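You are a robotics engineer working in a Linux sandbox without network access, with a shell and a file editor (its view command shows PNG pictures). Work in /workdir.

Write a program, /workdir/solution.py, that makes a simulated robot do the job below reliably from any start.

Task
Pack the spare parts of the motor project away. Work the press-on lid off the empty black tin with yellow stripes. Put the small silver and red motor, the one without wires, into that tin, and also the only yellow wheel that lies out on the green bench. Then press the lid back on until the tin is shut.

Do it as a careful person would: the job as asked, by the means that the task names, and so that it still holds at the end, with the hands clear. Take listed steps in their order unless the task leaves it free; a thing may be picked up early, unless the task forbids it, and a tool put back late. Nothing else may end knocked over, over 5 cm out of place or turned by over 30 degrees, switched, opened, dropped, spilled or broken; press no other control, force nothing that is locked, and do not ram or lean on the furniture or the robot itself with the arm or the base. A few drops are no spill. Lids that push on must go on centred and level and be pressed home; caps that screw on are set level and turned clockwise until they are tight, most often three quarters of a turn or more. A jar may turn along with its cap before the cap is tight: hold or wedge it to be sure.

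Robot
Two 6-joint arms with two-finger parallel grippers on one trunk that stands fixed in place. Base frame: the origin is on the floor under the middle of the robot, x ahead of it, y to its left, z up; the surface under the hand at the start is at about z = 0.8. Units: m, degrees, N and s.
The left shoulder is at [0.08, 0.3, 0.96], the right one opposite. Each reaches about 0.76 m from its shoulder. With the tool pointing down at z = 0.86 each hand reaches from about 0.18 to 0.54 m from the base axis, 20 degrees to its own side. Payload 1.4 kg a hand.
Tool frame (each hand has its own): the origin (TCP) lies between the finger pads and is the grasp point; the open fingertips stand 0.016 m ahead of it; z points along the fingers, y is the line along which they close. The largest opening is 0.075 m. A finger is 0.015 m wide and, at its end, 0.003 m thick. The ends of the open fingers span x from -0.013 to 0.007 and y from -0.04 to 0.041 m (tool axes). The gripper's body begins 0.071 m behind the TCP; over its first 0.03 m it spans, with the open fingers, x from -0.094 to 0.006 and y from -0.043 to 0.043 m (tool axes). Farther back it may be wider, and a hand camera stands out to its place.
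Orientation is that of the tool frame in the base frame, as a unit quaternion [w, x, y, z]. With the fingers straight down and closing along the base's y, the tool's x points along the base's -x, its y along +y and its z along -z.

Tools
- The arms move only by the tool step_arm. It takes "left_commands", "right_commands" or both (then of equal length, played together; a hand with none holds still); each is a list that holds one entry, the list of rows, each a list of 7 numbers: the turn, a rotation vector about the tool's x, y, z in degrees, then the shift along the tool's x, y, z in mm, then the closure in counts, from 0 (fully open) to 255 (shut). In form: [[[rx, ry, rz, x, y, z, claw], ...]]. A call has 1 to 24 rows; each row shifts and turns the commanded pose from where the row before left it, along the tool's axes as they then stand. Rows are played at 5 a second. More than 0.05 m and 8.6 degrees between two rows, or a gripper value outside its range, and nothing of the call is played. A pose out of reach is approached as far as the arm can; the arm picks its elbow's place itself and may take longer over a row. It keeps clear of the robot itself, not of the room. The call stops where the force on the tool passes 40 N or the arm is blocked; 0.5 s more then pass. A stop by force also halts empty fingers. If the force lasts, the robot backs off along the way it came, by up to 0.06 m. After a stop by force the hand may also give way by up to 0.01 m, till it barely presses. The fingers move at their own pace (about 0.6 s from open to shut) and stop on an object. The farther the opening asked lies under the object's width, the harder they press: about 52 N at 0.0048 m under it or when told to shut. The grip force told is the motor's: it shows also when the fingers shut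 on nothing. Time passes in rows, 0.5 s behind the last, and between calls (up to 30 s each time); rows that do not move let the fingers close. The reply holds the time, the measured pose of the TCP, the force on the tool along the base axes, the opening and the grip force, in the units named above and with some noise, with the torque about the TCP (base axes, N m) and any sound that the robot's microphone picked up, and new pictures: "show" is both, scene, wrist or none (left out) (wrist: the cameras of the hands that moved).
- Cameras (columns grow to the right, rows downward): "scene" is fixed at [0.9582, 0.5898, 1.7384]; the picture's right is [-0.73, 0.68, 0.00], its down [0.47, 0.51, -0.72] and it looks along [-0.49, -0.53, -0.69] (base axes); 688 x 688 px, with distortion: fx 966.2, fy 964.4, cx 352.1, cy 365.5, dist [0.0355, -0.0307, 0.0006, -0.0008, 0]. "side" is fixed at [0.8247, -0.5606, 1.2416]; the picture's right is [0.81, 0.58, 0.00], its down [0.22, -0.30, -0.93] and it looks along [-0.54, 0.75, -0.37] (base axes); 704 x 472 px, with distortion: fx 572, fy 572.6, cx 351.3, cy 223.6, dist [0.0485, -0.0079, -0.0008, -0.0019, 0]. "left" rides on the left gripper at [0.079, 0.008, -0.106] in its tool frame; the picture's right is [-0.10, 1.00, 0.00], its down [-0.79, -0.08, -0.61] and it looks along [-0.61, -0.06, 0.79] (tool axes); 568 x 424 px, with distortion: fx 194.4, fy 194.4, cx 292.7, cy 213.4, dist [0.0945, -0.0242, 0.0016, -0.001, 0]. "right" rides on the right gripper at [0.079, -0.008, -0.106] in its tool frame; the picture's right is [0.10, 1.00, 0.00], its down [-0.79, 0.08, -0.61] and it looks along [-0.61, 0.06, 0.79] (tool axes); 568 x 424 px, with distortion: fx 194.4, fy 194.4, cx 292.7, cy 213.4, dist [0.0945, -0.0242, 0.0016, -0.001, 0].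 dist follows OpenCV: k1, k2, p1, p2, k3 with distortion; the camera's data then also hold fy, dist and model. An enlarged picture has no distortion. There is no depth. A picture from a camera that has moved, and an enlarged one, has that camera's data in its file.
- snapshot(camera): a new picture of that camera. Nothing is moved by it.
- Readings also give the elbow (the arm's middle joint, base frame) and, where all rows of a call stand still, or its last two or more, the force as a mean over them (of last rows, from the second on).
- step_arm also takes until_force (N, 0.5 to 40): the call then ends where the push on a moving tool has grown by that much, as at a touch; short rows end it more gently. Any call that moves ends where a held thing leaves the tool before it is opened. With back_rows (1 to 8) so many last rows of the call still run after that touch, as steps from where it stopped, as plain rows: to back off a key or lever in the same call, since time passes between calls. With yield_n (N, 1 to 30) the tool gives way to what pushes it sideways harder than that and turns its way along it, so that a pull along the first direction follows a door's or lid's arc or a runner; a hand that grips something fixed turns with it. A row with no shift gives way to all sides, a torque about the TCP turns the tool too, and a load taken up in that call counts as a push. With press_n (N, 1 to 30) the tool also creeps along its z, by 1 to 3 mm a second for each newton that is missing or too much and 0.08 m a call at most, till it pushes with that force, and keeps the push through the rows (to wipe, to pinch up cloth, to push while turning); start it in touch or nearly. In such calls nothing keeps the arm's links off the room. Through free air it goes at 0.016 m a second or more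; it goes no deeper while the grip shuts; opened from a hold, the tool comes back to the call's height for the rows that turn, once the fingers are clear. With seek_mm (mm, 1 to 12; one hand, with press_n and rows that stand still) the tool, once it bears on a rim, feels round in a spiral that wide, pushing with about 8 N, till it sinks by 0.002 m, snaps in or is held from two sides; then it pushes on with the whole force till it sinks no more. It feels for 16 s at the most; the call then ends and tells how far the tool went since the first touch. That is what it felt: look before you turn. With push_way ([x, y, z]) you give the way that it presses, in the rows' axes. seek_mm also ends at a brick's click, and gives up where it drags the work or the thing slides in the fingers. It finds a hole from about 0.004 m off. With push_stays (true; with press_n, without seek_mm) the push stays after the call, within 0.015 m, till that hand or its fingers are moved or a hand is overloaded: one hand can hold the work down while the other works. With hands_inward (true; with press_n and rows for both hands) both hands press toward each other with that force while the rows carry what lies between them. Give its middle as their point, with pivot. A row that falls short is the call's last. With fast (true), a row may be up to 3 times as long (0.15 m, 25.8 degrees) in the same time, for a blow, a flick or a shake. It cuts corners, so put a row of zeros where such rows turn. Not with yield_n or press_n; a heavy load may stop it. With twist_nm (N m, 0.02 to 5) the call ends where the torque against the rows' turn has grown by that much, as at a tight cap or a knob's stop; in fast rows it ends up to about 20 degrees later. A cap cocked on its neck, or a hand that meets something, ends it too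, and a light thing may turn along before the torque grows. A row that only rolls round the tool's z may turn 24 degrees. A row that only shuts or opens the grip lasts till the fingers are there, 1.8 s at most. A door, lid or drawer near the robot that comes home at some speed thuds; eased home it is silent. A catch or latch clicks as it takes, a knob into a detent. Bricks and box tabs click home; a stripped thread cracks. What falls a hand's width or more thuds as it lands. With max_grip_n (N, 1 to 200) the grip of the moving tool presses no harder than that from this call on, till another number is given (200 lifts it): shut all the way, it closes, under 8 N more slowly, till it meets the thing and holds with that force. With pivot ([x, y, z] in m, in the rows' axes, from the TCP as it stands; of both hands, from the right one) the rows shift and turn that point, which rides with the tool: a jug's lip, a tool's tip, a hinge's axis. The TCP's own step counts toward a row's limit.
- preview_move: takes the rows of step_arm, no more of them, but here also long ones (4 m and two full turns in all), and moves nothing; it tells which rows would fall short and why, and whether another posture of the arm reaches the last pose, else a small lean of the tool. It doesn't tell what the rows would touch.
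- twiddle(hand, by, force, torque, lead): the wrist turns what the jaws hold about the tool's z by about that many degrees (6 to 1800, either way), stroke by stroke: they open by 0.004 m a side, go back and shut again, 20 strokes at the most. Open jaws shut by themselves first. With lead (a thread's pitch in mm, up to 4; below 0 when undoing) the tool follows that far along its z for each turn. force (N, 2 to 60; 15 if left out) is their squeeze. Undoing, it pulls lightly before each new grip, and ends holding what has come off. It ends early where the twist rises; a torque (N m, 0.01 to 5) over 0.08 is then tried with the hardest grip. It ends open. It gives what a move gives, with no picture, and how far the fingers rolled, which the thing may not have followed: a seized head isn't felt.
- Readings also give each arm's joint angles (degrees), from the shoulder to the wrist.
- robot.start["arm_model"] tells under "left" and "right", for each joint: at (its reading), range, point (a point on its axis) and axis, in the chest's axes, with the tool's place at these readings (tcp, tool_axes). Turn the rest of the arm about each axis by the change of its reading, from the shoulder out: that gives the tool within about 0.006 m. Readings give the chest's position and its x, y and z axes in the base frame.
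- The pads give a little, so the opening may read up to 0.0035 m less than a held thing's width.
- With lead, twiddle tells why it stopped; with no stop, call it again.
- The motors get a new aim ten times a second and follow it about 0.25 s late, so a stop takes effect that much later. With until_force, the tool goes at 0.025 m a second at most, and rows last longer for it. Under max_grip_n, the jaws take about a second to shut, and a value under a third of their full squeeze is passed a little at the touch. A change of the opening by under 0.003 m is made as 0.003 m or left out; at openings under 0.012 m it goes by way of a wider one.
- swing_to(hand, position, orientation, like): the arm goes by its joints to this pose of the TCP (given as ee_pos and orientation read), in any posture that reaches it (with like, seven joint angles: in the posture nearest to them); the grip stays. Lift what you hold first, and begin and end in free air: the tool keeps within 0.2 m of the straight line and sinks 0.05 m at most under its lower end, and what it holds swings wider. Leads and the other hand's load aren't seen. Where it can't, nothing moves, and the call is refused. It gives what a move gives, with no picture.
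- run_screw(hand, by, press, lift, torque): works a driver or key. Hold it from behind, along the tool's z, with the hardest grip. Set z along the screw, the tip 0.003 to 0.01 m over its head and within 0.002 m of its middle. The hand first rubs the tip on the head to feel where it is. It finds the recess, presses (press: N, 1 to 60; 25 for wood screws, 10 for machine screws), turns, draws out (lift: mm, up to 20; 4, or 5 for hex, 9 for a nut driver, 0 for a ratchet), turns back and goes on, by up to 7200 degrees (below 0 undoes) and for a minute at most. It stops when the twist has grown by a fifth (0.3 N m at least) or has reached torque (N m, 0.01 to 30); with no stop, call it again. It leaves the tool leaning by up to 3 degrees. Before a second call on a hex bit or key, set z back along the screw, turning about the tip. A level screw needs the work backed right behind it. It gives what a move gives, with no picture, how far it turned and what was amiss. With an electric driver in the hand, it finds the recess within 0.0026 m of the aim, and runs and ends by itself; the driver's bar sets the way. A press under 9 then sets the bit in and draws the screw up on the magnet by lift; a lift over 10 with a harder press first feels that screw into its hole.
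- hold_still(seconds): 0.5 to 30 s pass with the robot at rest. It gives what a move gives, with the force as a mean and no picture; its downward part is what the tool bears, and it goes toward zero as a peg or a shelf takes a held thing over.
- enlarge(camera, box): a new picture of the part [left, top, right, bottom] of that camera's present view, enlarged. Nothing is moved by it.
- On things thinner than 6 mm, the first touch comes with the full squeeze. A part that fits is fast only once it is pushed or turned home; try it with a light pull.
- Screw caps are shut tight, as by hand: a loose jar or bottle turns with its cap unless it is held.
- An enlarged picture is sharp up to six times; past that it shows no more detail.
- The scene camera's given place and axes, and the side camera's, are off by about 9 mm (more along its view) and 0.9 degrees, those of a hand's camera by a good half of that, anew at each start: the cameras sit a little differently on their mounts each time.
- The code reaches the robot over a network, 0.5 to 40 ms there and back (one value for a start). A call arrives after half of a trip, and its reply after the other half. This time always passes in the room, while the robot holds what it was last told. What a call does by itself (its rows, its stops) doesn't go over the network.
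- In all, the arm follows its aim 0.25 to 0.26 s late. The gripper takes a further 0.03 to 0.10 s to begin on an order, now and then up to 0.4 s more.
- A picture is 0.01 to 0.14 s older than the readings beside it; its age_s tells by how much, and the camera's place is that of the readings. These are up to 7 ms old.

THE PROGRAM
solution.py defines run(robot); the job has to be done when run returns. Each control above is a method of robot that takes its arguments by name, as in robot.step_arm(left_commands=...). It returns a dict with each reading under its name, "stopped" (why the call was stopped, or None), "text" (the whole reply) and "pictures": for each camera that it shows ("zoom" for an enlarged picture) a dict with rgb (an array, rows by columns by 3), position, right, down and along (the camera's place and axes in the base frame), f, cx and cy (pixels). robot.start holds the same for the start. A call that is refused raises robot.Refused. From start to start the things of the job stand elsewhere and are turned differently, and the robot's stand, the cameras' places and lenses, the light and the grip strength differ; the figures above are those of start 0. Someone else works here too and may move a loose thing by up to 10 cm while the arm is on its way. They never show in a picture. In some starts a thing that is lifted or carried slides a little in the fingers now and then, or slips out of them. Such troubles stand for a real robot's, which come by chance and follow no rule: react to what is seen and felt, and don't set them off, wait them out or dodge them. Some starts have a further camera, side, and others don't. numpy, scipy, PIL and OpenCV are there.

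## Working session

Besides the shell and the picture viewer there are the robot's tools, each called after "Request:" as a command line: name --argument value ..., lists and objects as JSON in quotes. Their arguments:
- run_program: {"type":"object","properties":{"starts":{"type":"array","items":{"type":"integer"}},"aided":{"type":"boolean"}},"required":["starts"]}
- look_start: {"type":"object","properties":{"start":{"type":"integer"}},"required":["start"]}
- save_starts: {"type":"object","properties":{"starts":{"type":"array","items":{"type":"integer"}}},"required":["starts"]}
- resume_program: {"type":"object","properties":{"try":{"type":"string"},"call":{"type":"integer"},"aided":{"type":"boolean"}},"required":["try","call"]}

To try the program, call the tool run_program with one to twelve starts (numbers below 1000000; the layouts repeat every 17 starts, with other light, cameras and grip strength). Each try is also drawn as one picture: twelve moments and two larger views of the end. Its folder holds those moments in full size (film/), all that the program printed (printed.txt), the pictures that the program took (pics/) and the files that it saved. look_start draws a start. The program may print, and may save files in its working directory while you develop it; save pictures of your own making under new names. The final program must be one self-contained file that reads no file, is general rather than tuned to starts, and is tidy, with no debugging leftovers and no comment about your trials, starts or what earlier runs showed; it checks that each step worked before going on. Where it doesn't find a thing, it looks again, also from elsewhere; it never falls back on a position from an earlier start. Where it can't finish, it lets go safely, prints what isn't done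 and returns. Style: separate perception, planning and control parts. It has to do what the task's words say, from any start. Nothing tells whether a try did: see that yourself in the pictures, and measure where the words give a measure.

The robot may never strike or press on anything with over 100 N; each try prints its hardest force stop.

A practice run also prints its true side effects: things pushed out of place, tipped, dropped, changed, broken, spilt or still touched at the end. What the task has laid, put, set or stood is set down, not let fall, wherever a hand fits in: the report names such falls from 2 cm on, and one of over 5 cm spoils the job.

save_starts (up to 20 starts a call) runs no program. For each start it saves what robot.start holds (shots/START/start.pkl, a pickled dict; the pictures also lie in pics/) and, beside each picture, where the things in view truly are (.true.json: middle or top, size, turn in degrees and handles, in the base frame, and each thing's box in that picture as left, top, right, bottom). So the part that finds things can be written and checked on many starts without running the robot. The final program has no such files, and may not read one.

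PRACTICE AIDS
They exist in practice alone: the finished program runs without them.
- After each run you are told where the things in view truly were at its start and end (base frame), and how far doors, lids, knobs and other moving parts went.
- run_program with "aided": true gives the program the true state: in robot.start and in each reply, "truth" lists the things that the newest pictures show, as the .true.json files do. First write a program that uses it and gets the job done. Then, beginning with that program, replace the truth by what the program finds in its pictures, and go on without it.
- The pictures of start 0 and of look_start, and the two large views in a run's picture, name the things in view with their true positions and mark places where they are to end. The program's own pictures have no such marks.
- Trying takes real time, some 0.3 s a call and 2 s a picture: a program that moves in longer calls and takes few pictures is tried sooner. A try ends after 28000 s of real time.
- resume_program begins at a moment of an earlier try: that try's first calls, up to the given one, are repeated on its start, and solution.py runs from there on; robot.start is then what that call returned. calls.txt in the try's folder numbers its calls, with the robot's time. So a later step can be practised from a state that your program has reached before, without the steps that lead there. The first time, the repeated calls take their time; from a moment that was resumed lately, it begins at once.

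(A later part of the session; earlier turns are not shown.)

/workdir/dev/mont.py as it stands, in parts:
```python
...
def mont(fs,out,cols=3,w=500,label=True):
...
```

```bash
cd /workdir; cat dev/p3.py dev/ik.py dev/k.py dev/c0.py dev/e11.py
```

```text
def blobs(mask, least=12):
    """The outer contours of a mask's patches, as float pixel arrays."""
    contours, _ = cv2.findContours(mask.astype(np.uint8), cv2.RETR_EXTERNAL, cv2.CHAIN_APPROX_NONE)
    return [c[:, 0].astype(np.float32) for c in contours if len(c) >= 8 and cv2.contourArea(c) >= least]


def hsv(view):
    return cv2.split(cv2.cvtColor(cv2.GaussianBlur(view.rgb, (0, 0), 0.7), cv2.COLOR_RGB2HSV))


def yellow_patches(view):
    """Outlines of yellow patches, at several strengths since glare pales them."""
    hue, saturation, value = hsv(view)
    yellow = (hue >= 13) & (hue <= 37) & (value > 60)
    return [c for level in (35, 55, 80, 115) for c in blobs(yellow & (saturation > level), 25)]


def discs(view, contours, radius):
    """The middles of level discs of this radius that would have these outlines."""
    found = []
    for contour in contours:
        middle = view.pose.p + view.ray(contour.mean(0)) * 0.1
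        flat = view.on_plane(contour, middle)[:, :2].astype(np.float32)
        if view.ray(contour)[:, 2].max() > -0.1:
            continue
        centre, axes, _ = cv2.fitEllipse(flat * 1000)
        filled = cv2.contourArea(flat * 1000) / (np.pi / 4 * axes[0] * axes[1] + 1e-9)
        if min(axes) > 0.7 * max(axes) and 0.9 < filled < 1.1:
            seen = np.array([centre[0] * MM, centre[1] * MM, middle[2]])
            across = unit(np.cross(UP, seen - view.pose.p) + 1e-9)[:2]
            breadth = np.ptp(flat @ across) + 0.5 / view.scale(middle)
            found.append(view.pose.p + (seen - view.pose.p) * 2 * radius / breadth)
    return found
def ik(h,p,R):
    s=1 if h=='left' else -1
    W=p-0.1662*R[:,2]-0.044*R[:,0]-np.array([0.06,0.3*s,0.96])
    az=np.arctan2(W[1],W[0]); u=np.array([np.cos(az),np.sin(az),0]); v=np.array([-u[1],u[0],0]); z=R[:,2]
    pitch=np.arctan2(z@u,z[2])%(2*np.pi)
    j5=np.degrees(np.arcsin(z@v))
    a5=-np.cos(pitch)*u+np.sin(pitch)*np.array([0,0,1.])
    roll=np.degrees(np.arctan2(np.cross(a5,-R[:,0])@(-z),a5@(-R[:,0])))
    r=np.hypot(W[0],W[1])-0.02-0.074*np.sin(pitch); hz=W[2]-0.074*np.cos(pitch)
    d=np.hypot(r,hz); c=(d*d-0.264**2-0.2522**2)/(2*0.264*0.2522)
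    if c>1: return None,-50*(c-1)-20
    e=np.arccos(c); j2=np.arctan2(r,hz)-np.arctan2(0.2522*np.sin(e),0.264+0.2522*np.cos(e))
    j2,j3=np.degrees(j2),np.degrees(e)+13.75; j4=np.degrees(pitch)-j2-j3
    m=min(88-abs(j4),88-abs(j5)-8,118-abs(roll),(j3-13.75-25)*0.7,175-j3)
    return np.array([np.degrees(az),j2,j3,j4,j5,roll]),m
def fk(h,q):
    s=1 if h=='left' else -1
    az,j2,j3,j4,j5,roll=np.radians(q); e=j3-np.radians(13.75); pitch=j2+j3+j4
    u=np.array([np.cos(az),np.sin(az),0]); v=np.cross(UP,u); d=lambda a:np.sin(a)*u+np.cos(a)*UP
    B=np.array([0.06,0.3*s,0.96]); S=B+0.02*u; E=S+0.264*d(j2); P=E+0.2522*d(j2+e); W=P+0.074*d(pitch)
    z=np.cos(j5)*d(pitch)+np.sin(j5)*v; a5=np.cross(d(pitch),v); x=-turn(-z*roll)@a5
    p=W+0.1662*z+0.044*x
    J=np.array([[*np.cross(a,p-o),*a] for a,o in ((UP,B),(v,S),(v,E),(v,P),(a5,W),(-z,W))]).T
    return Pose(p,np.column_stack([x,np.cross(z,x),z])),J
KQ=np.array([80,80,80,10,10,10.])
def loaded(h,pose,f,m=(0,0,0)):
    q=ik(h,pose.p,pose.R)[0]; J=fk(h,q)[1]
    return fk(h,q+np.degrees(J.T@np.array([*f,*m])/KQ))[0]
import pickle
np.set_printoptions(precision=2, suppress=True, linewidth=200)
def tool_axes(yaw,tilt):
    return Rotation.from_euler('yz',[-tilt,yaw],degrees=True).as_matrix()@np.diag([-1.,1,-1])
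def truth(r,name):
    for t in r.get('truth',[]):
        if t['name']==name: return t
def tr(r): return [(t['name'][:5],t['centre'],t.get('tilt')) for t in r.get('truth',[]) if t['name'] in('lid','empty wax polish tin')]
def rows_between(a,b,claw,n):
    rv=turn_vector(a.R.T@b.R)/n; rows=[]; R=a.R
    for i in range(n):
        rows.append([*map(float,np.degrees(rv)),*map(float,R.T@(b.p-a.p)/n/MM),int(claw)]); R=R@turn(rv)
    return rows
def nrows(a,b,step=0.03,ang=6): return int(max(1,np.ceil(np.linalg.norm(a.p-b.p)/step),np.ceil(np.degrees(np.linalg.norm(turn_vector(a.R.T@b.R)))/ang)))
class Arm:
    def __init__(s,robot,h):
        s.robot=robot; s.h=h; s.r=robot.start; s.cmd=s.pose; s.claw=0; s.mount=IDENTITY
        s.pic=robot.start['pictures'][h] if h in robot.start.get('pictures',{}) else robot.snapshot(camera=h)['pictures'][h]
        s.cam=s.pose.inverse()@View(s.pic).pose
    @property
    def pose(s):
        q=s.r[s.h+'_orientation']; return Pose(np.array(s.r[s.h+'_ee_pos'],float),Rotation.from_quat([*q[1:],q[0]]).as_matrix())
    @property
    def width(s): return s.r[s.h+'_width']
    @property
    def force(s): return np.array(s.r.get(s.h+'_mean force',s.r[s.h+'_ft_force']))
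    def go(s,t,claw=None,hold=0,step=0.03,**k):
        if claw is not None: s.claw=claw
        rows=rows_between(s.cmd,t,s.claw,nrows(s.cmd,t,step))+[[0]*6+[s.claw]]*hold
        while rows:
            s.r=s.robot.step_arm(**{s.h+'_commands':[rows[:24]]},**k); rows=rows[24:]
            head=s.r['text'].split('time_s')[0].strip()
            if 'short' in head or 'commanded' in head or s.r['stopped']: print('TEXT',head[:400]); s.cmd=s.pose; return s.r
        s.cmd=t; return s.r
    def travel(s,t,**k):
        a=ik(s.h,s.cmd.p,s.cmd.R)[0]; b=ik(s.h,t.p,t.R)[0]; n=int(max(np.abs(b-a).max()/4,np.linalg.norm(t.p-s.cmd.p)/0.025))+1
        rows=[]; c=s.cmd
        for i in range(1,n+1):
            p=fk(s.h,a+(b-a)*i/n)[0]; rows+=rows_between(c,p,s.claw,1); c=p
        while rows:
            s.r=s.robot.step_arm(**{s.h+'_commands':[rows[:24]]},**k); rows=rows[24:]
            head=s.r['text'].split('time_s')[0].strip()
            if 'short' in head or 'commanded' in head or s.r['stopped']: print('TEXT',head[:400]); s.cmd=s.pose; return s.r
        s.cmd=t
    def settle(s,t,tol=0.0007,n=10,verbose=False):
        for i in range(n):
            e=t.p-s.pose.p; rv=turn_vector(t.R@s.pose.R.T)
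            if verbose: print('   ',e/MM,np.degrees(rv))
            if np.abs(e).max()<tol and np.abs(rv).max()<0.012: break
            c=s.cmd.moved(e,rv*0.8); c.p=t.p+np.clip(c.p-t.p,-0.011,0.011)
            s.go(c)
        return i
    def to(s,t,**k):
        s.go(Pose(t.p+(s.cmd.p-s.pose.p)*0.5,t.R)); return s.settle(t,**k)
    def zoom(s,P,half):
        v=View(s.pic); v.pose=s.pose@s.cam; u=v.project(P); r=half*v.scale(P)*np.array([1.33,1])
        lo=np.clip(u-r,0,v.size-2*r); pic=s.robot.enlarge(camera=s.h,box=[int(x) for x in (*lo,*(lo+2*r))])['pictures']['zoom']
        return View(pic,s.mount)
    def calibrate(s):
        for k in range(4):
            s.mount=IDENTITY; v=s.zoom(s.pose.apply([0.006,0,0.005]),0.04); f=find_fingertips(v,s.pose,s.width)
            if f: s.mount=v.pose.inverse()@s.pose@f.pose.inverse()@v.pose; return
            s.go(s.cmd.moved([0,0,0.025]))
        raise Exception('calib')
    def see_tin(s,guess,lid=True,half=0.06,slack=0.07):
        v=s.zoom(guess.apply([0,0,0.045]),half)
        v.hide([s.pose.apply(c) for c in finger_solids(s.width)],0.001)
        if lid:
            c=discs(v,yellow_patches(v),SHAPE['dot'][0]*MM); top=guess.apply([0,0,.0733]); c=[x for x in c if np.linalg.norm(x-top)<0.04]
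            if c: guess=guess.moved(min(c,key=lambda x:np.linalg.norm(x-top))-top)
        f=fit_model(v,tin_model(lid),guess,[0.02]*3+[slack,slack,1e-4],(20,12,7,4,2.5)); s.view=v; s.fit=f
        return f.pose
def finger_solids(w):
    out=[]
    for sg in (-1,1):
        out.append(np.array([[x,sg*(w/MM/2+y),16-d] for d,xs,ys in ((0,(6,-5),(0,2.7)),(24,(6,-31),(0,7)),(43,(6,-51),(0,14)),(62,(6,-72),(0,21))) for x in xs for y in ys])*MM)
    return out
def at_tin(tin,yaw,tilt,point,where):
    R=upright(tin.axis)@tool_axes(yaw,tilt)
    return Pose(Pose(tin.p,upright(tin.axis)).apply(np.array(where)*MM)-R@(np.array(point)*MM),R)
def run(robot):
    T=np.array(truth(robot.start,'empty wax polish tin')['centre']); tin=Pose(np.array([T[0],T[1],0.8]),np.eye(3))
    L=Arm(robot,'left'); L.calibrate(); tip=[0,0,16]; out=[]
    L.go(L.cmd.moved([0,0,0.05])); yaw=-40
    def gap():
        t=dict((a,b) for a,b,c in tr(L.r)); return round((t['lid'][2]-0.8)*1000),round((t['empty'][2]-0.8)*1000)
    for tl,zs in ((20,(72,71,70,69,68)),(5,(72,71,70,69,68,67)),(32,(71.5,70.5,69.5,68.5))):
      L.travel(at_tin(tin,yaw,tl,tip,[0,0,110])); tin=L.see_tin(tin)
      for z in (92,80):
        L.to(at_tin(tin,yaw,tl,tip,[0,0,z]),tol=0.001,n=7); tin=L.see_tin(tin)
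      for z in zs:
        L.to(at_tin(tin,yaw,tl,tip,[0,0,z]),tol=0.0005,n=8); tin=L.see_tin(tin)
        p0=L.pose; c=L.cmd; xyz=upright(UP)@(tin.inverse()@p0).apply([0,0,.016])/MM
        L.go(c,75,hold=4,max_grip_n=12); w=L.width; z1=(L.pose.p-p0.p)[2]/MM; s='%d %s w12 %.1f dz %.1f %s'%(tl,xyz.round(1),w/MM,z1,L.r.get('heard',''))
        if w>0.066:
            L.go(c,255,hold=4,max_grip_n=200,show='scene'); s+=' | full %.1f dz %.1f %s %s'%(L.width/MM,(L.pose.p-p0.p)[2]/MM,gap(),L.r.get('heard',''))
            L.go(L.cmd,0,hold=2,show='scene'); s+=' | open %s %s'%(gap(),L.r.get('heard',''))
            if gap()[0]<75:
                L.go(L.cmd,255,hold=4); L.go(L.cmd.moved([0,0,0.018]),hold=1,show='scene'); g=gap(); s+=' | lift %.1f %s %s'%(L.width/MM,g,L.r.get('heard',''))
                L.settle(p0.moved([0,0,0.001]),tol=0.001); L.go(L.cmd,0,hold=2,show='scene')
            if gap()[0]>=75:
                L.go(p0.moved([0,0,0.02])); L.go(L.cmd,255,hold=3); L.to(p0.moved([0,0,0.007]),tol=0.001)
                L.go(loaded('left',p0.moved([0,0,0.002]),[0,0,-27]),hold=1,step=0.01); s+=' | press %s'%L.r.get('heard','')
                L.go(p0.moved([0,0,0.02])); L.go(L.cmd,0,hold=3)
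        else: L.go(L.cmd,0,hold=2)
        print(s); tin=L.see_tin(tin)
      L.go(L.cmd.moved([0,0,0.03]))
```

View /workdir/start0/pics/000_scene.png

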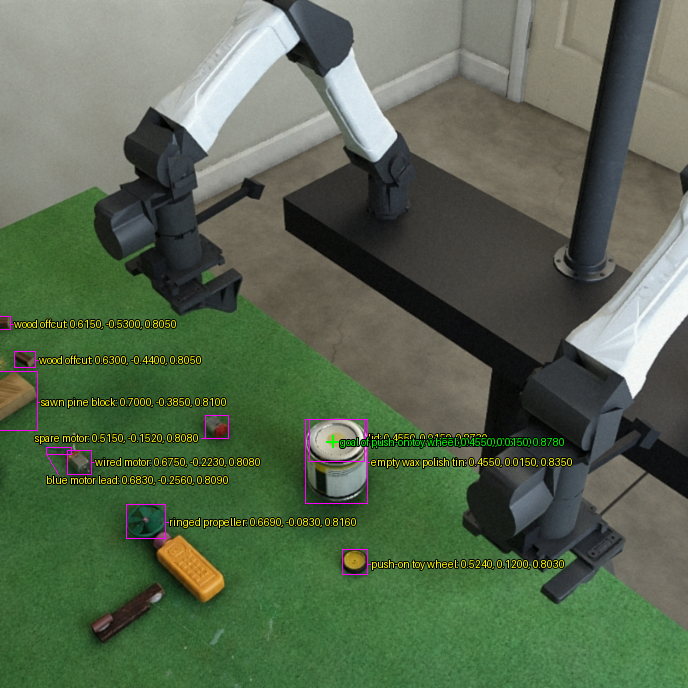

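```bash
cd /workdir; cat dev/geo.py dev/vis.py dev/mont.py; ls runs | tail -30; ls runs/007_start0 runs/023_start4 runs/023_start4/pics | head -80; nproc
```

```text
import sys; sys.path.insert(0,'/workdir/dev')
from base import *
from scipy.spatial import cKDTree
def box(x,y,z,s=5):
    g=[np.linspace(a,b,max(2,int((b-a)/s)+2)) for a,b in (x,y,z)]
    P=np.stack(np.meshgrid(*g),-1).reshape(-1,3)
    on=np.zeros(len(P),bool)
    for i,(a,b) in enumerate((x,y,z)): on|=(P[:,i]==a)|(P[:,i]==b)
    return P[on]
def hand(w):
    pts=[]
    for d in np.arange(0,81,4):
        lo=np.interp(d,[0,43,55,61],[-5,-51,-72,-95])
        th=min(3+0.25*d,21)
        for x in np.linspace(lo,6,int((6-lo)/4)+2):
            for y in np.linspace(0,th,max(2,int(th/5)+1)):
                pts+= [[x,w/2+y,16-d],[x,-w/2-y,16-d]]
    pts=[np.array(pts),box((-94,6),(-43,43),(-85,-66)),box((-96,-72),(-14,14),(-112,-85)),box((64,94),(-20,20),(-121,-91),7),box((-15,70),(-5,5),(-130,-108),7),box((-75,-14),(-30,30),(-200,-85),8)]
    return np.vstack(pts)

if __name__=='__main__':
    A=hand(71);B=hand(75)
    for dpsi in (0,15,30,45):
      for tH in (45,50,55,60,65):
        RH=toolR(0,tH); P=(A-[0,0,16])@RH.T
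        hH=max(12,10-P[:,2].min()); P=P+[0,0,hH]
        T=cKDTree(P); row=[]
        for tL in (0,-10,-15,-20,-25,-30,-40):
            Q=(B-[-3 if tL<-5 else 0,0,16])@toolR(dpsi,tL).T+[0,0,72]
            row.append(int(T.query(Q)[0].min()))
        print(dpsi,'tH',tH,'h',int(hH),row)
def overlay(view,model,pose,z=1):
    im=np.ascontiguousarray(view.rgb[:,:,::-1]).copy(); im[view.hidden>0]//=2
    if z!=1: im=cv2.resize(im,None,fx=z,fy=z,interpolation=cv2.INTER_CUBIC)
    for e in model(pose.inverse().apply(view.pose.p)):
        if len(e.points):
            for u in view.project(pose.apply(e.points)):
                if np.abs(u).max()<5000: cv2.circle(im,tuple(int(round(a)) for a in (u+0.5)*z-0.5),1,(0,0,255),-1)
    return im
import sys,cv2,glob,numpy as np
def mont(fs,out,cols=3,w=500,label=True):
    ims=[]
    for f in fs:
        im=cv2.imread(f) if isinstance(f,str) else f
        s=w/im.shape[1]; im=cv2.resize(im,None,fx=s,fy=s,interpolation=cv2.INTER_AREA)
        if isinstance(f,str) and label: cv2.putText(im,f.split('/')[-1][:-4],(5,18),0,0.55,(0,255,255),2)
        ims.append(im)
    rows=[]
    for i in range(0,len(ims),cols):
        g=ims[i:i+cols]; h=max(x.shape[0] for x in g)
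        r=np.zeros((h,w*cols,3),np.uint8)
        for j,x in enumerate(g): r[:x.shape[0],j*w:j*w+x.shape[1]]=x[:,:w]
        rows.append(r)
    cv2.imwrite(out,np.vstack(rows))
if __name__=='__main__':
    cols,w=int(sys.argv[1]),int(sys.argv[2])
    mont(sys.argv[3:],'/tmp/a.png',cols,w)
002_start0
003_start0
004_start0
005_start0
006_start4
007_start0
007_start13
007_start14
007_start3
007_start6
007_start7
008_start4
009_start0
010_start0
011_start0
012_start0
013_start0
014_start0
015_start0
016_start0
016_start4
017_start0
018_start0
019_start4
020_start0
020_start4
021_start0
022_start0
023_start4
024_start4
runs/007_start0:
calls.txt
data.pkl
film
film.png
pics
printed.txt
solution.py

runs/023_start4:
calls.txt
film
film.png
pics
printed.txt
solution.py

runs/023_start4/pics:
000_left.json
000_left.png
000_right.json
000_right.png
000_scene.json
000_scene.png
000_side.json
000_side.png
001_zoom.json
001_zoom.png
003_zoom.json
003_zoom.png
006_zoom.json
006_zoom.png
010_zoom.json
010_zoom.png
012_zoom.json
012_zoom.png
023_zoom.json
023_zoom.png
027_zoom.json
027_zoom.png
038_zoom.json
038_zoom.png
041_scene.json
041_scene.png
042_scene.json
042_scene.png
044_scene.json
044_scene.png
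048_scene.json
048_scene.png
057_zoom.json
057_zoom.png
068_zoom.json
068_zoom.png
071_scene.json
071_scene.png
072_scene.json
072_scene.png
082_zoom.json
082_zoom.png
093_zoom.json
093_zoom.png
096_scene.json
096_scene.png
097_scene.json
097_scene.png
099_scene.json
099_scene.png
111_scene.json
111_scene.png
112_zoom.json
112_zoom.png
123_zoom.json
123_zoom.png
127_zoom.json
127_zoom.png
130_zoom.json
130_zoom.png
133_zoom.json
133_zoom.png
2
```

```bash
cd /workdir; cat dev/base.py; python3 - <<'E'
import json,glob,pickle
import numpy as np
for s in range(17):
    T={}
    for f in glob.glob(f'shots/{s}/pics/000_*.true.json'):
        for t in json.load(open(f))['things']: T.setdefault(t['name'],t)
    d=pickle.load(open(f'shots/{s}/start.pkl','rb'))
    g=lambda n:np.round(T[n]['centre'][:2],3) if n in T else None
    print(s,g('empty wax polish tin'),g('spare motor'),g('push-on toy wheel'),list(d['pictures']),np.round(d['pictures']['scene']['position'],2))
    print('     ',[(n[:10],*np.round(t['centre'][:2],2).tolist()) for n,t in T.items() if t['centre'][0]<0.64 and t['centre'][2]>0.79 and n not in('empty wax polish tin','spare motor','push-on toy wheel','lid')])
E
```

```text
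import numpy as np, cv2, pickle
from scipy.spatial.transform import Rotation as Rot
np.set_printoptions(precision=4, suppress=True, linewidth=160)
def qmat(q): return Rot.from_quat([q[1],q[2],q[3],q[0]]).as_matrix()
def pose(r,h): return np.array(r[h+"_ee_pos"],float), qmat(r[h+"_orientation"])
def toolR(yaw,tilt):
    R0=np.diag([-1.,1,-1])
    return Rot.from_euler('z',yaw,degrees=True).as_matrix()@Rot.from_euler('y',-tilt,degrees=True).as_matrix()@R0
def rows_to(p0,R0,p1,R1,claw,step=0.03,turn=6.0,n=None):
    rv=Rot.from_matrix(R0.T@R1).as_rotvec()
    if n is None: n=int(max(1,np.ceil(np.linalg.norm(p1-p0)/step),np.ceil(np.degrees(np.linalg.norm(rv))/turn)))
    rows=[];R=R0
    for i in range(n):
        d=R.T@(p1-p0)/n*1000
        rows.append([*map(float,np.degrees(rv/n)),*map(float,d),claw])
        R=R@Rot.from_rotvec(rv/n).as_matrix()
    return rows
def err(r,h,p,R):
    pm,Rm=pose(r,h)
    return (pm-p)*1000, np.degrees(Rot.from_matrix(Rm@R.T).as_rotvec())
def show(r,h,tag=''):
    print(tag,'t',r['time_s'],r[h+'_ee_pos'],'F',r[h+'_ft_force'],'T',r[h+'_wrist_torque'],'w',r[h+'_width'],'gf',r[h+'_finger_force'],r['stopped'])
def proj(c,P):
    d=np.asarray(P,float)-c['position']; 
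    x=d@c['right']/(d@c['along']); y=d@c['down']/(d@c['along'])
    if 'dist' in c:
        k1,k2,p1,p2,k3=c['dist']; r2=x*x+y*y; k=1+k1*r2+k2*r2*r2
        x,y=x*k+2*p1*x*y+p2*(r2+2*x*x), y*k+p1*(r2+2*y*y)+2*p2*x*y
    return np.stack([c['f']*x+c['cx'],c.get('fy',c['f'])*y+c['cy']],-1)
def zoom_at(robot,cam,c,P,half):
    u=proj(c,P); d=(np.asarray(P)-c['position'])@c['along']; s=half*c['f']/d
    H,W=c['rgb'].shape[:2]
    return robot.enlarge(camera=cam,box=[int(max(0,u[0]-s)),int(max(0,u[1]-s)),int(min(W,u[0]+s)),int(min(H,u[1]+s))])['pictures']['zoom']
def truth(r,name):
    for t in r.get('truth',[]):
        if t['name']==name: return t
def loadcam(f):
    import json
    c=json.load(open(f[:-4]+'.json')); c={k:(np.array(v) if isinstance(v,list) else v) for k,v in c.items()}
    c['rgb']=cv2.imread(f)[:,:,::-1].copy(); return c
0 [0.455 0.015] [ 0.515 -0.152] [0.524 0.12 ] ['scene', 'right', 'left', 'side'] [0.96 0.59 1.74]
      [('lolly stic', 0.6, 0.42), ('wood offcu', 0.63, -0.44)]
1 [ 0.416 -0.048] [ 0.515 -0.102] [0.561 0.326] ['scene', 'right', 'left', 'side'] [0.6  0.67 1.5 ]
      [('wood offcu', 0.63, -0.39), ('lolly stic', 0.6, 0.48)]
2 [0.468 0.175] [ 0.465 -0.102] [0.386 0.205] ['scene', 'right', 'left', 'side'] [ 0.71 -0.42  1.52]
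      [('red spare ', 0.46, -0.12), ('white moto', 0.61, -0.2), ('lolly stic', 0.55, 0.48), ('blue motor', 0.63, -0.21), ('wired moto', 0.62, -0.17), ('hot glue s', 0.63, 0.43), ('toy phone ', 0.62, 0.05)]
3 [0.398 0.161] [ 0.415 -0.102] [0.464 0.305] ['scene', 'right', 'left', 'side'] [ 0.84 -0.14  1.63]
      [('wood offcu', 0.53, -0.39), ('white moto', 0.56, -0.2), ('sawn pine ', 0.6, -0.34), ('lolly stic', 0.5, 0.48), ('blue motor', 0.58, -0.21), ('wired moto', 0.57, -0.17), ('hot glue s', 0.58, 0.43)]
4 [0.389 0.058] [ 0.415 -0.152] [0.403 0.174] ['scene', 'right', 'left', 'side'] [ 0.83 -0.33  1.46]
      [('red spare ', 0.42, -0.17), ('white moto', 0.56, -0.25), ('lolly stic', 0.5, 0.42), ('blue motor', 0.58, -0.26), ('wood offcu', 0.53, -0.44), ('wired moto', 0.57, -0.22), ('hot glue s', 0.58, 0.38), ('sawn pine ', 0.6, -0.38)]
5 [0.412 0.15 ] [ 0.415 -0.102] [0.448 0.243] ['scene', 'right', 'left', 'side'] [ 0.83 -0.27  1.53]
      [('wood offcu', 0.53, -0.39), ('sawn pine ', 0.6, -0.34), ('lolly stic', 0.5, 0.48), ('wired moto', 0.57, -0.17), ('hot glue s', 0.58, 0.43)]
6 [ 0.393 -0.05 ] [ 0.465 -0.102] [0.524 0.163] ['scene', 'right', 'left', 'side'] [ 0.46 -0.44  1.61]
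      [('wood offcu', 0.58, -0.39), ('lolly stic', 0.55, 0.48), ('white moto', 0.61, -0.2), ('blue motor', 0.63, -0.21), ('wired moto', 0.62, -0.17), ('hot glue s', 0.63, 0.43)]
7 [0.437 0.023] [ 0.515 -0.102] [0.479 0.146] ['scene', 'right', 'left', 'side'] [0.77 0.16 1.62]
      [('lolly stic', 0.6, 0.48)]
8 [0.443 0.076] [ 0.465 -0.052] [0.343 0.195] ['scene', 'right', 'left', 'side'] [0.84 0.08 1.55]
      [('wood offcu', 0.58, -0.34), ('white moto', 0.6, -0.18), ('white moto', 0.61, -0.15), ('lolly stic', 0.55, 0.52), ('blue motor', 0.63, -0.16), ('wired moto', 0.62, -0.12), ('toy phone ', 0.62, 0.1), ('hot glue s', 0.63, 0.48)]
9 [0.366 0.089] [ 0.465 -0.102] [0.395 0.314] ['scene', 'right', 'left', 'side'] [-0.27  0.52  1.89]
      [('white moto', 0.61, -0.2), ('lolly stic', 0.55, 0.48), ('blue motor', 0.63, -0.21), ('wired moto', 0.62, -0.17), ('hot glue s', 0.63, 0.43)]
10 [0.45  0.126] [ 0.515 -0.102] [0.531 0.239] ['scene', 'right', 'left', 'side'] [0.89 0.03 1.6 ]
      [('lolly stic', 0.6, 0.48)]
11 [ 0.436 -0.019] [ 0.465 -0.102] [0.421 0.158] ['scene', 'right', 'left', 'side'] [-0.29  0.7   1.62]
      [('wood offcu', 0.58, -0.39), ('lolly stic', 0.55, 0.48), ('white moto', 0.61, -0.2), ('blue motor', 0.63, -0.21), ('wired moto', 0.62, -0.17), ('hot glue s', 0.63, 0.43)]
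12 [0.377 0.163] [ 0.415 -0.052] [0.281 0.179] ['scene', 'right', 'left', 'side'] [ 0.6  -0.28  1.65]
      [('wood offcu', 0.53, -0.34), ('sawn pine ', 0.6, -0.28), ('lolly stic', 0.5, 0.52), ('wired moto', 0.57, -0.12), ('hot glue s', 0.58, 0.48), ('toy phone ', 0.57, 0.1), ('sanding bl', 0.56, -0.53)]
13 [0.338 0.078] [ 0.465 -0.102] [0.474 0.262] ['scene', 'right', 'left', 'side'] [ 0.71 -0.61  1.91]
      [('wood offcu', 0.58, -0.39), ('lolly stic', 0.55, 0.48), ('white moto', 0.61, -0.2), ('blue motor', 0.63, -0.21), ('wired moto', 0.62, -0.17), ('hot glue s', 0.63, 0.43)]
14 [0.387 0.078] [ 0.515 -0.102] [0.481 0.235] ['scene', 'right', 'left', 'side'] [0.91 0.35 1.4 ]
      [('wood offcu', 0.63, -0.39), ('lolly stic', 0.6, 0.48)]
15 [0.471 0.061] [ 0.415 -0.102] [0.43  0.313] ['scene', 'right', 'left', 'side'] [ 0.74 -0.44  1.55]
      [('wood offcu', 0.53, -0.39), ('sawn pine ', 0.6, -0.34), ('lolly stic', 0.5, 0.48), ('wired moto', 0.57, -0.17), ('hot glue s', 0.58, 0.43)]
16 [0.481 0.085] [ 0.465 -0.102] [0.399 0.147] ['scene', 'right', 'left', 'side'] [ 0.78 -0.05  1.63]
      [('red spare ', 0.46, -0.12), ('wood offcu', 0.58, -0.39), ('lolly stic', 0.55, 0.48), ('white moto', 0.61, -0.2), ('blue motor', 0.63, -0.21), ('wired moto', 0.62, -0.17), ('hot glue s', 0.63, 0.43)]
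```

```bash
cd /workdir; python3 dev/mont.py 5 400 shots/{0,1,2,3,4,5,6,7,8,9,10,11,12,13,14}/pics/000_scene.png
```

```text
(no output)
```

View /tmp/a.png

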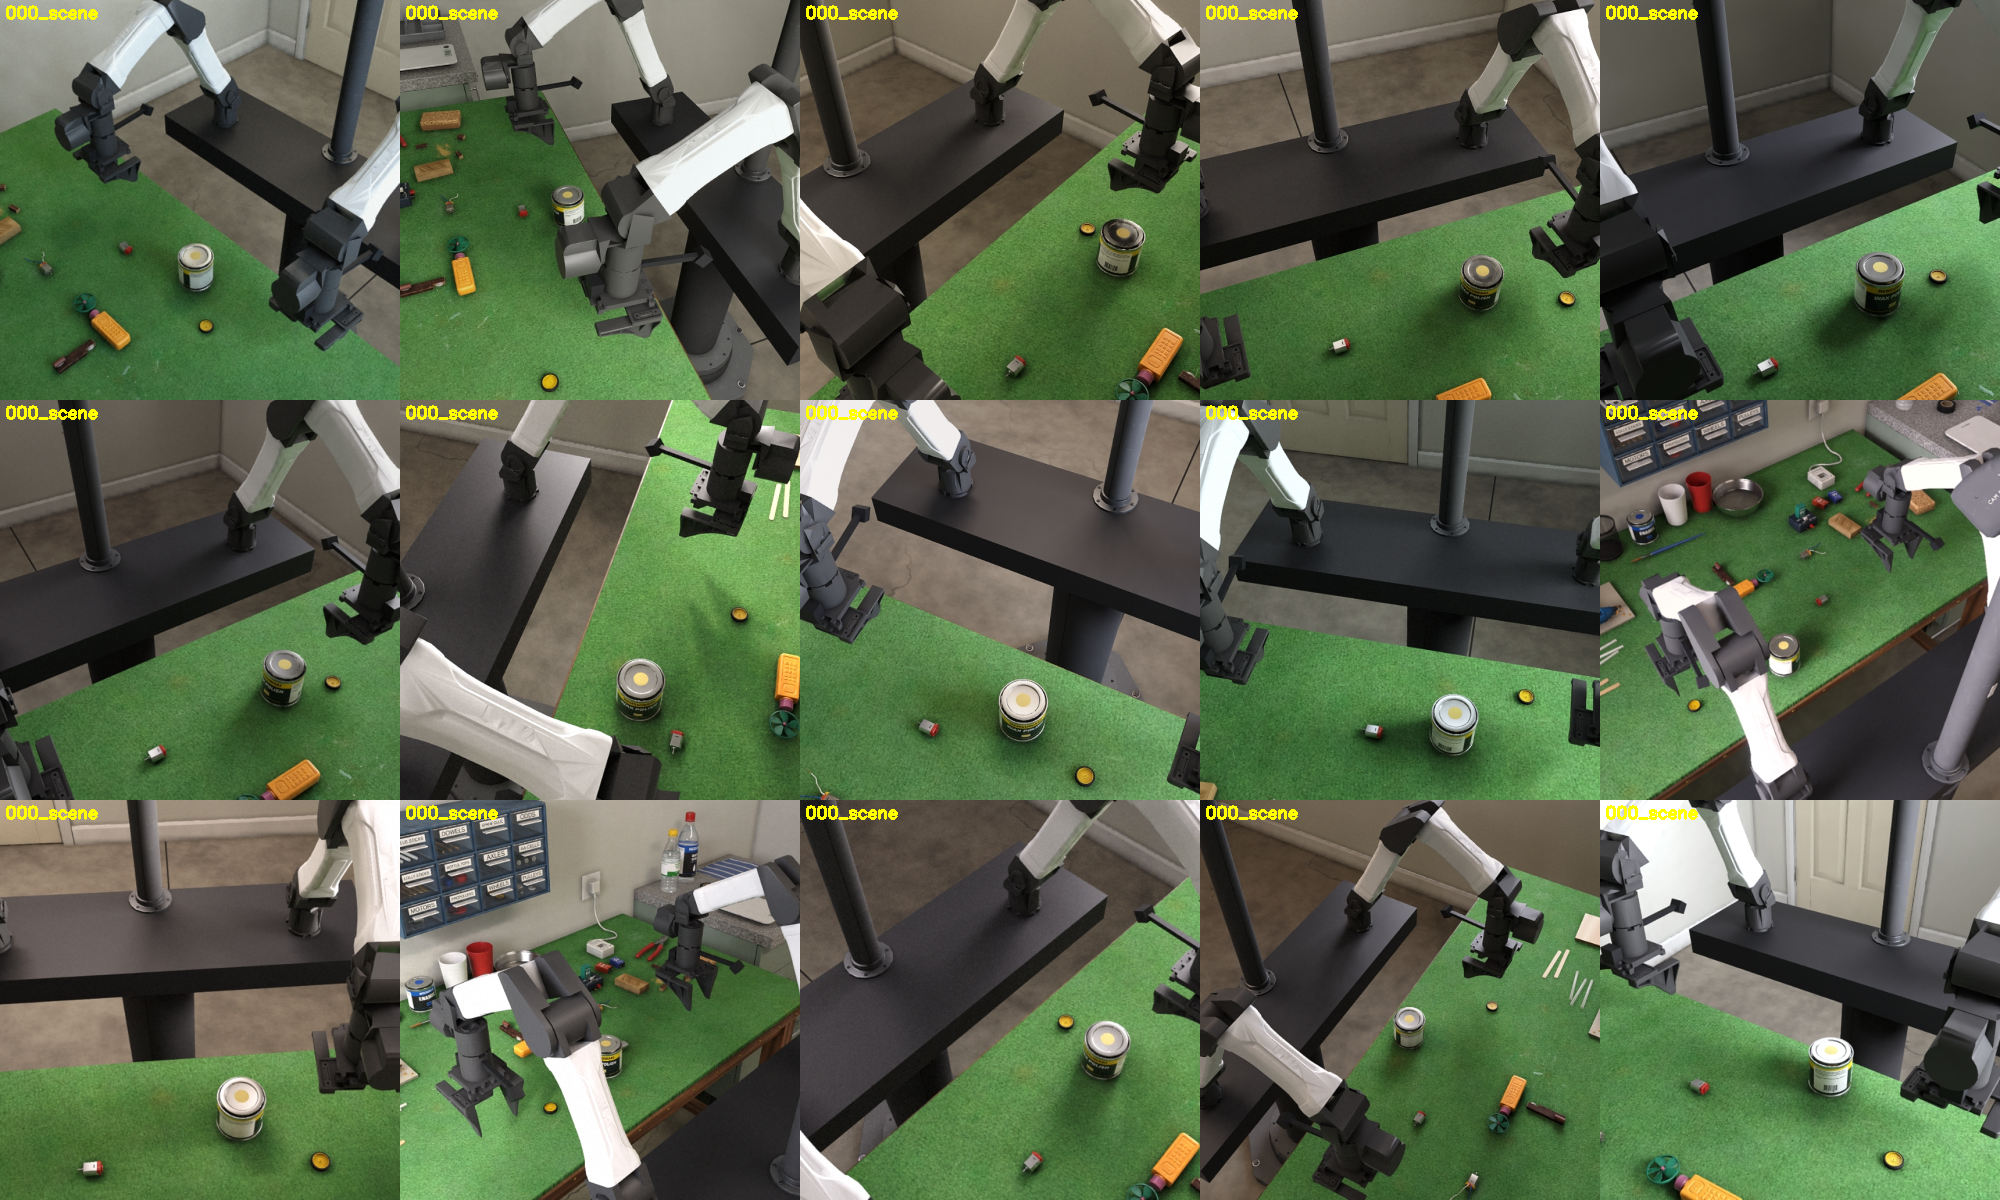

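```bash
cd /workdir; python3 - <<'E'
import json,glob,pickle
for f in glob.glob('shots/4/pics/000_*.true.json'):
    for t in json.load(open(f))['things']:
        if any(k in t['name'] for k in ('spare','wheel','lid','polish')): print(f[-20:],t)
d=pickle.load(open('runs/007_start0/data.pkl','rb'))
print(type(d), d.keys() if isinstance(d,dict) else len(d))
s=d['shots'] if isinstance(d,dict) else d
for x in s[:14]: print({k:(v if isinstance(v,str) else type(v).__name__) for k,v in x.items()})
E
cat dev/e3.py dev/s3.py | head -60
```

```text
s/000_side.true.json {'name': 'empty wax polish tin', 'centre': [0.389, 0.058, 0.835], 'size': [0.072, 0.072, 0.071], 'yaw': 91.0, 'tilt': 0, 'foot_top_z': [0.8, 0.871], 'box': [302, 301, 355, 365]}
s/000_side.true.json {'name': 'spare motor', 'centre': [0.415, -0.152, 0.808], 'size': [0.016, 0.02, 0.029], 'yaw': -90.0, 'tilt': 90, 'foot_top_z': [0.8, 0.816], 'box': [449, 385, 475, 407]}
s/000_side.true.json {'name': 'push-on toy wheel', 'centre': [0.403, 0.174, 0.803], 'size': [0.03, 0.029, 0.007], 'yaw': -45.0, 'tilt': 0, 'foot_top_z': [0.8, 0.807], 'box': [275, 318, 295, 329]}
s/000_side.true.json {'name': 'red spare motor shaft', 'centre': [0.415, -0.171, 0.807], 'moves': 'turns', 'axis': [0.0, -1.0, 0.0], 'pivot': [0.415, -0.167, 0.807], 'now': 0.0, 'shut_open': [0.0, 360.0]}
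s/000_side.true.json {'name': 'lid', 'centre': [0.389, 0.058, 0.873], 'size': [0.071, 0.071, 0.004], 'yaw': 91.0, 'tilt': 0, 'foot_top_z': [0.872, 0.875], 'box': [306, 295, 352, 316]}
/000_scene.true.json {'name': 'empty wax polish tin', 'centre': [0.389, 0.058, 0.835], 'size': [0.072, 0.072, 0.071], 'yaw': 91.0, 'tilt': 0, 'foot_top_z': [0.8, 0.871], 'box': [436, 433, 524, 547]}
/000_scene.true.json {'name': 'spare motor', 'centre': [0.415, -0.152, 0.808], 'size': [0.016, 0.02, 0.029], 'yaw': -90.0, 'tilt': 90, 'foot_top_z': [0.8, 0.816], 'box': [269, 614, 307, 651]}
/000_scene.true.json {'name': 'push-on toy wheel', 'centre': [0.403, 0.174, 0.803], 'size': [0.03, 0.029, 0.007], 'yaw': -45.0, 'tilt': 0, 'foot_top_z': [0.8, 0.807], 'box': [565, 463, 598, 489]}
/000_scene.true.json {'name': 'red spare motor shaft', 'centre': [0.415, -0.171, 0.807], 'moves': 'turns', 'axis': [0.0, -1.0, 0.0], 'pivot': [0.415, -0.167, 0.807], 'now': 0.0, 'shut_open': [0.0, 360.0], 'box': [263, 639, 273, 645]}
/000_scene.true.json {'name': 'lid', 'centre': [0.389, 0.058, 0.873], 'size': [0.071, 0.071, 0.004], 'yaw': 91.0, 'tilt': 0, 'foot_top_z': [0.872, 0.875], 'box': [445, 433, 520, 487]}
/000_right.true.json {'name': 'empty wax polish tin', 'centre': [0.389, 0.058, 0.835], 'size': [0.072, 0.072, 0.071], 'yaw': 91.0, 'tilt': 0, 'foot_top_z': [0.8, 0.871]}
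/000_right.true.json {'name': 'spare motor', 'centre': [0.415, -0.152, 0.808], 'size': [0.016, 0.02, 0.029], 'yaw': -90.0, 'tilt': 90, 'foot_top_z': [0.8, 0.816], 'box': [412, 188, 451, 210]}
/000_right.true.json {'name': 'push-on toy wheel', 'centre': [0.403, 0.174, 0.803], 'size': [0.03, 0.029, 0.007], 'yaw': -45.0, 'tilt': 0, 'foot_top_z': [0.8, 0.807]}
/000_right.true.json {'name': 'red spare motor shaft', 'centre': [0.415, -0.171, 0.807], 'moves': 'turns', 'axis': [0.0, -1.0, 0.0], 'pivot': [0.415, -0.167, 0.807], 'now': 0.0, 'shut_open': [0.0, 360.0]}
/000_right.true.json {'name': 'lid', 'centre': [0.389, 0.058, 0.873], 'size': [0.071, 0.071, 0.004], 'yaw': 91.0, 'tilt': 0, 'foot_top_z': [0.872, 0.875]}
s/000_left.true.json {'name': 'empty wax polish tin', 'centre': [0.389, 0.058, 0.835], 'size': [0.072, 0.072, 0.071], 'yaw': 91.0, 'tilt': 0, 'foot_top_z': [0.8, 0.871], 'box': [-13, 116, 105, 229]}
s/000_left.true.json {'name': 'spare motor', 'centre': [0.415, -0.152, 0.808], 'size': [0.016, 0.02, 0.029], 'yaw': -90.0, 'tilt': 90, 'foot_top_z': [0.8, 0.816]}
s/000_left.true.json {'name': 'push-on toy wheel', 'centre': [0.403, 0.174, 0.803], 'size': [0.03, 0.029, 0.007], 'yaw': -45.0, 'tilt': 0, 'foot_top_z': [0.8, 0.807], 'box': [163, 150, 196, 178]}
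s/000_left.true.json {'name': 'red spare motor shaft', 'centre': [0.415, -0.171, 0.807], 'moves': 'turns', 'axis': [0.0, -1.0, 0.0], 'pivot': [0.415, -0.167, 0.807], 'now': 0.0, 'shut_open': [0.0, 360.0]}
s/000_left.true.json {'name': 'lid', 'centre': [0.389, 0.058, 0.873], 'size': [0.071, 0.071, 0.004], 'yaw': 91.0, 'tilt': 0, 'foot_top_z': [0.872, 0.875], 'box': [-13, 173, 30, 229]}
<class 'dict'> dict_keys(['T', 'shots', 'start'])
{'tag': 'f_open', 'h': 'left', 'pose': 'tuple', 'w': 'float', 'q': 'list', 'full': 'dict', 'zoom': 'dict'}
{'tag': 'f_mid', 'h': 'left', 'pose': 'tuple', 'w': 'float', 'q': 'list', 'full': 'dict', 'zoom': 'dict'}
{'tag': 'a', 'h': 'left', 'pose': 'tuple', 'w': 'float', 'q': 'list', 'full': 'dict', 'zoom': 'dict'}
{'tag': 'b', 'h': 'left', 'pose': 'tuple', 'w': 'float', 'q': 'list', 'full': 'dict', 'zoom': 'dict'}
{'tag': 'c', 'h': 'left', 'pose': 'tuple', 'w': 'float', 'q': 'list', 'full': 'dict', 'zoom': 'dict'}
{'tag': 'f_open', 'h': 'right', 'pose': 'tuple', 'w': 'float', 'q': 'list', 'full': 'dict', 'zoom': 'dict'}
{'tag': 'f_mid', 'h': 'right', 'pose': 'tuple', 'w': 'float', 'q': 'list', 'full': 'dict', 'zoom': 'dict'}
{'tag': 'obj', 'h': 'right', 'pose': 'tuple', 'w': 'float', 'q': 'list', 'full': 'dict', 'zoom': 'dict'}
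{'tag': 'a', 'h': 'right', 'pose': 'tuple', 'w': 'float', 'q': 'list', 'full': 'dict', 'zoom': 'dict'}
{'tag': 'd', 'h': 'right', 'pose': 'tuple', 'w': 'float', 'q': 'list', 'full': 'dict', 'zoom': 'dict'}
def run(robot):
    A=Arm(robot,'right')
    for yaw,t in ((0,0),(0,45)):
        R=toolR(yaw,t); P=tipto([0.44,-0.28,0.815],R)
        A.go(P+[0,0,.06],R,255); A.go(P,R); A.settle(P,R,verbose=True)
        for i in range(14):
            r=A.go(A.p-[0,0,0.005],A.R,hold=3); e=err(r,'right',A.p,A.R)
            print(t,r['right_ee_pos'],e[0].round(1),e[1].round(1),r['right_mean force'],r['right_wrist_torque'])
            if r['right_mean force'][2]>28 or r['stopped']: break
        print(r['right_joint angles'],ik('right',A.p,A.R)[0])
        A.go(P+[0,0,.06],R)
from geo import *
exec(open('/workdir/dev/ik.py').read())
A=hand(71);B=hand(75)
tins=[(0.455,0.015),(0.416,-0.048),(0.468,0.175),(0.398,0.161),(0.393,-0.05),(0.338,0.078),(0.377,0.163),(0.481,0.085),(0.436,-0.019)]
for tH in (-35,-45,-55):
    R=toolR(0,tH); P=(A-[0,0,16])@R.T; h=max(16,10-P[:,2].min()); P=P+[-5,0,h]; T=cKDTree(P)
    for tL in (-43,-35,-25,-15):
        cl={}
        for d in range(-180,180,10):
            Q=(B-[0,0,16])@toolR(d,tL).T+[0,0,72]
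            c=T.query(Q,distance_upper_bound=60)[0].min()
            if c>=10: cl[d]=int(min(c,60))
        res=[]
        for t in tins:
            best=(-99,'',0,0)
            for H,L in (('right','left'),('left','right')):
                for y in range(-180,180,5):
                    R=toolR(y,tH); mH=ik(H,np.array([*t,0.8+h/1000])-0.016*R[:,2],R)[1]
                    if mH<best[0]: continue
                    for d in cl:
                        R=toolR(y+d,tL); m=min(mH,ik(L,np.array([*t,0.872])-0.016*R[:,2],R)[1])
                        if m>best[0]: best=(int(m),L[0],d,y)
            res.append(best)
        print('tH',tH,'h',int(h),'tL',tL,{k:v for k,v in cl.items() if k>=0 or k==-180},'\n      ',' '.join('%d%s%d/%d'%b for b in res))
```

```bash
cd /workdir; python3 - <<'E'
import pickle,sys
sys.path.insert(0,'dev')
from mont import mont
ims=[]
for s in (0,3,6,7,13,14):
    d=pickle.load(open(f'runs/007_start{s}/data.pkl','rb'))
    for x in d['shots']:
        if x['tag']=='obj': ims.append(x['zoom']['rgb'][:,:,::-1].copy()); print(s,x['h'],x['zoom']['rgb'].shape,x['pose'][0])
mont(ims,'/tmp/a.png',4,480)
E
```

```text
0 right (421, 568, 3) [ 0.5062 -0.1774  0.8812]
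3 left (421, 568, 3) [0.4411 0.3027 0.8815]
3 right (421, 568, 3) [ 0.4086 -0.1255  0.8885]
6 left (421, 568, 3) [0.5041 0.1714 0.8849]
7 right (421, 568, 3) [ 0.5037 -0.1275  0.8753]
13 left (421, 568, 3) [0.4501 0.2683 0.8843]
13 right (421, 568, 3) [ 0.4585 -0.1246  0.8898]
14 left (421, 568, 3) [0.4578 0.2408 0.8839]
14 right (421, 568, 3) [ 0.5094 -0.1252  0.889 ]
```

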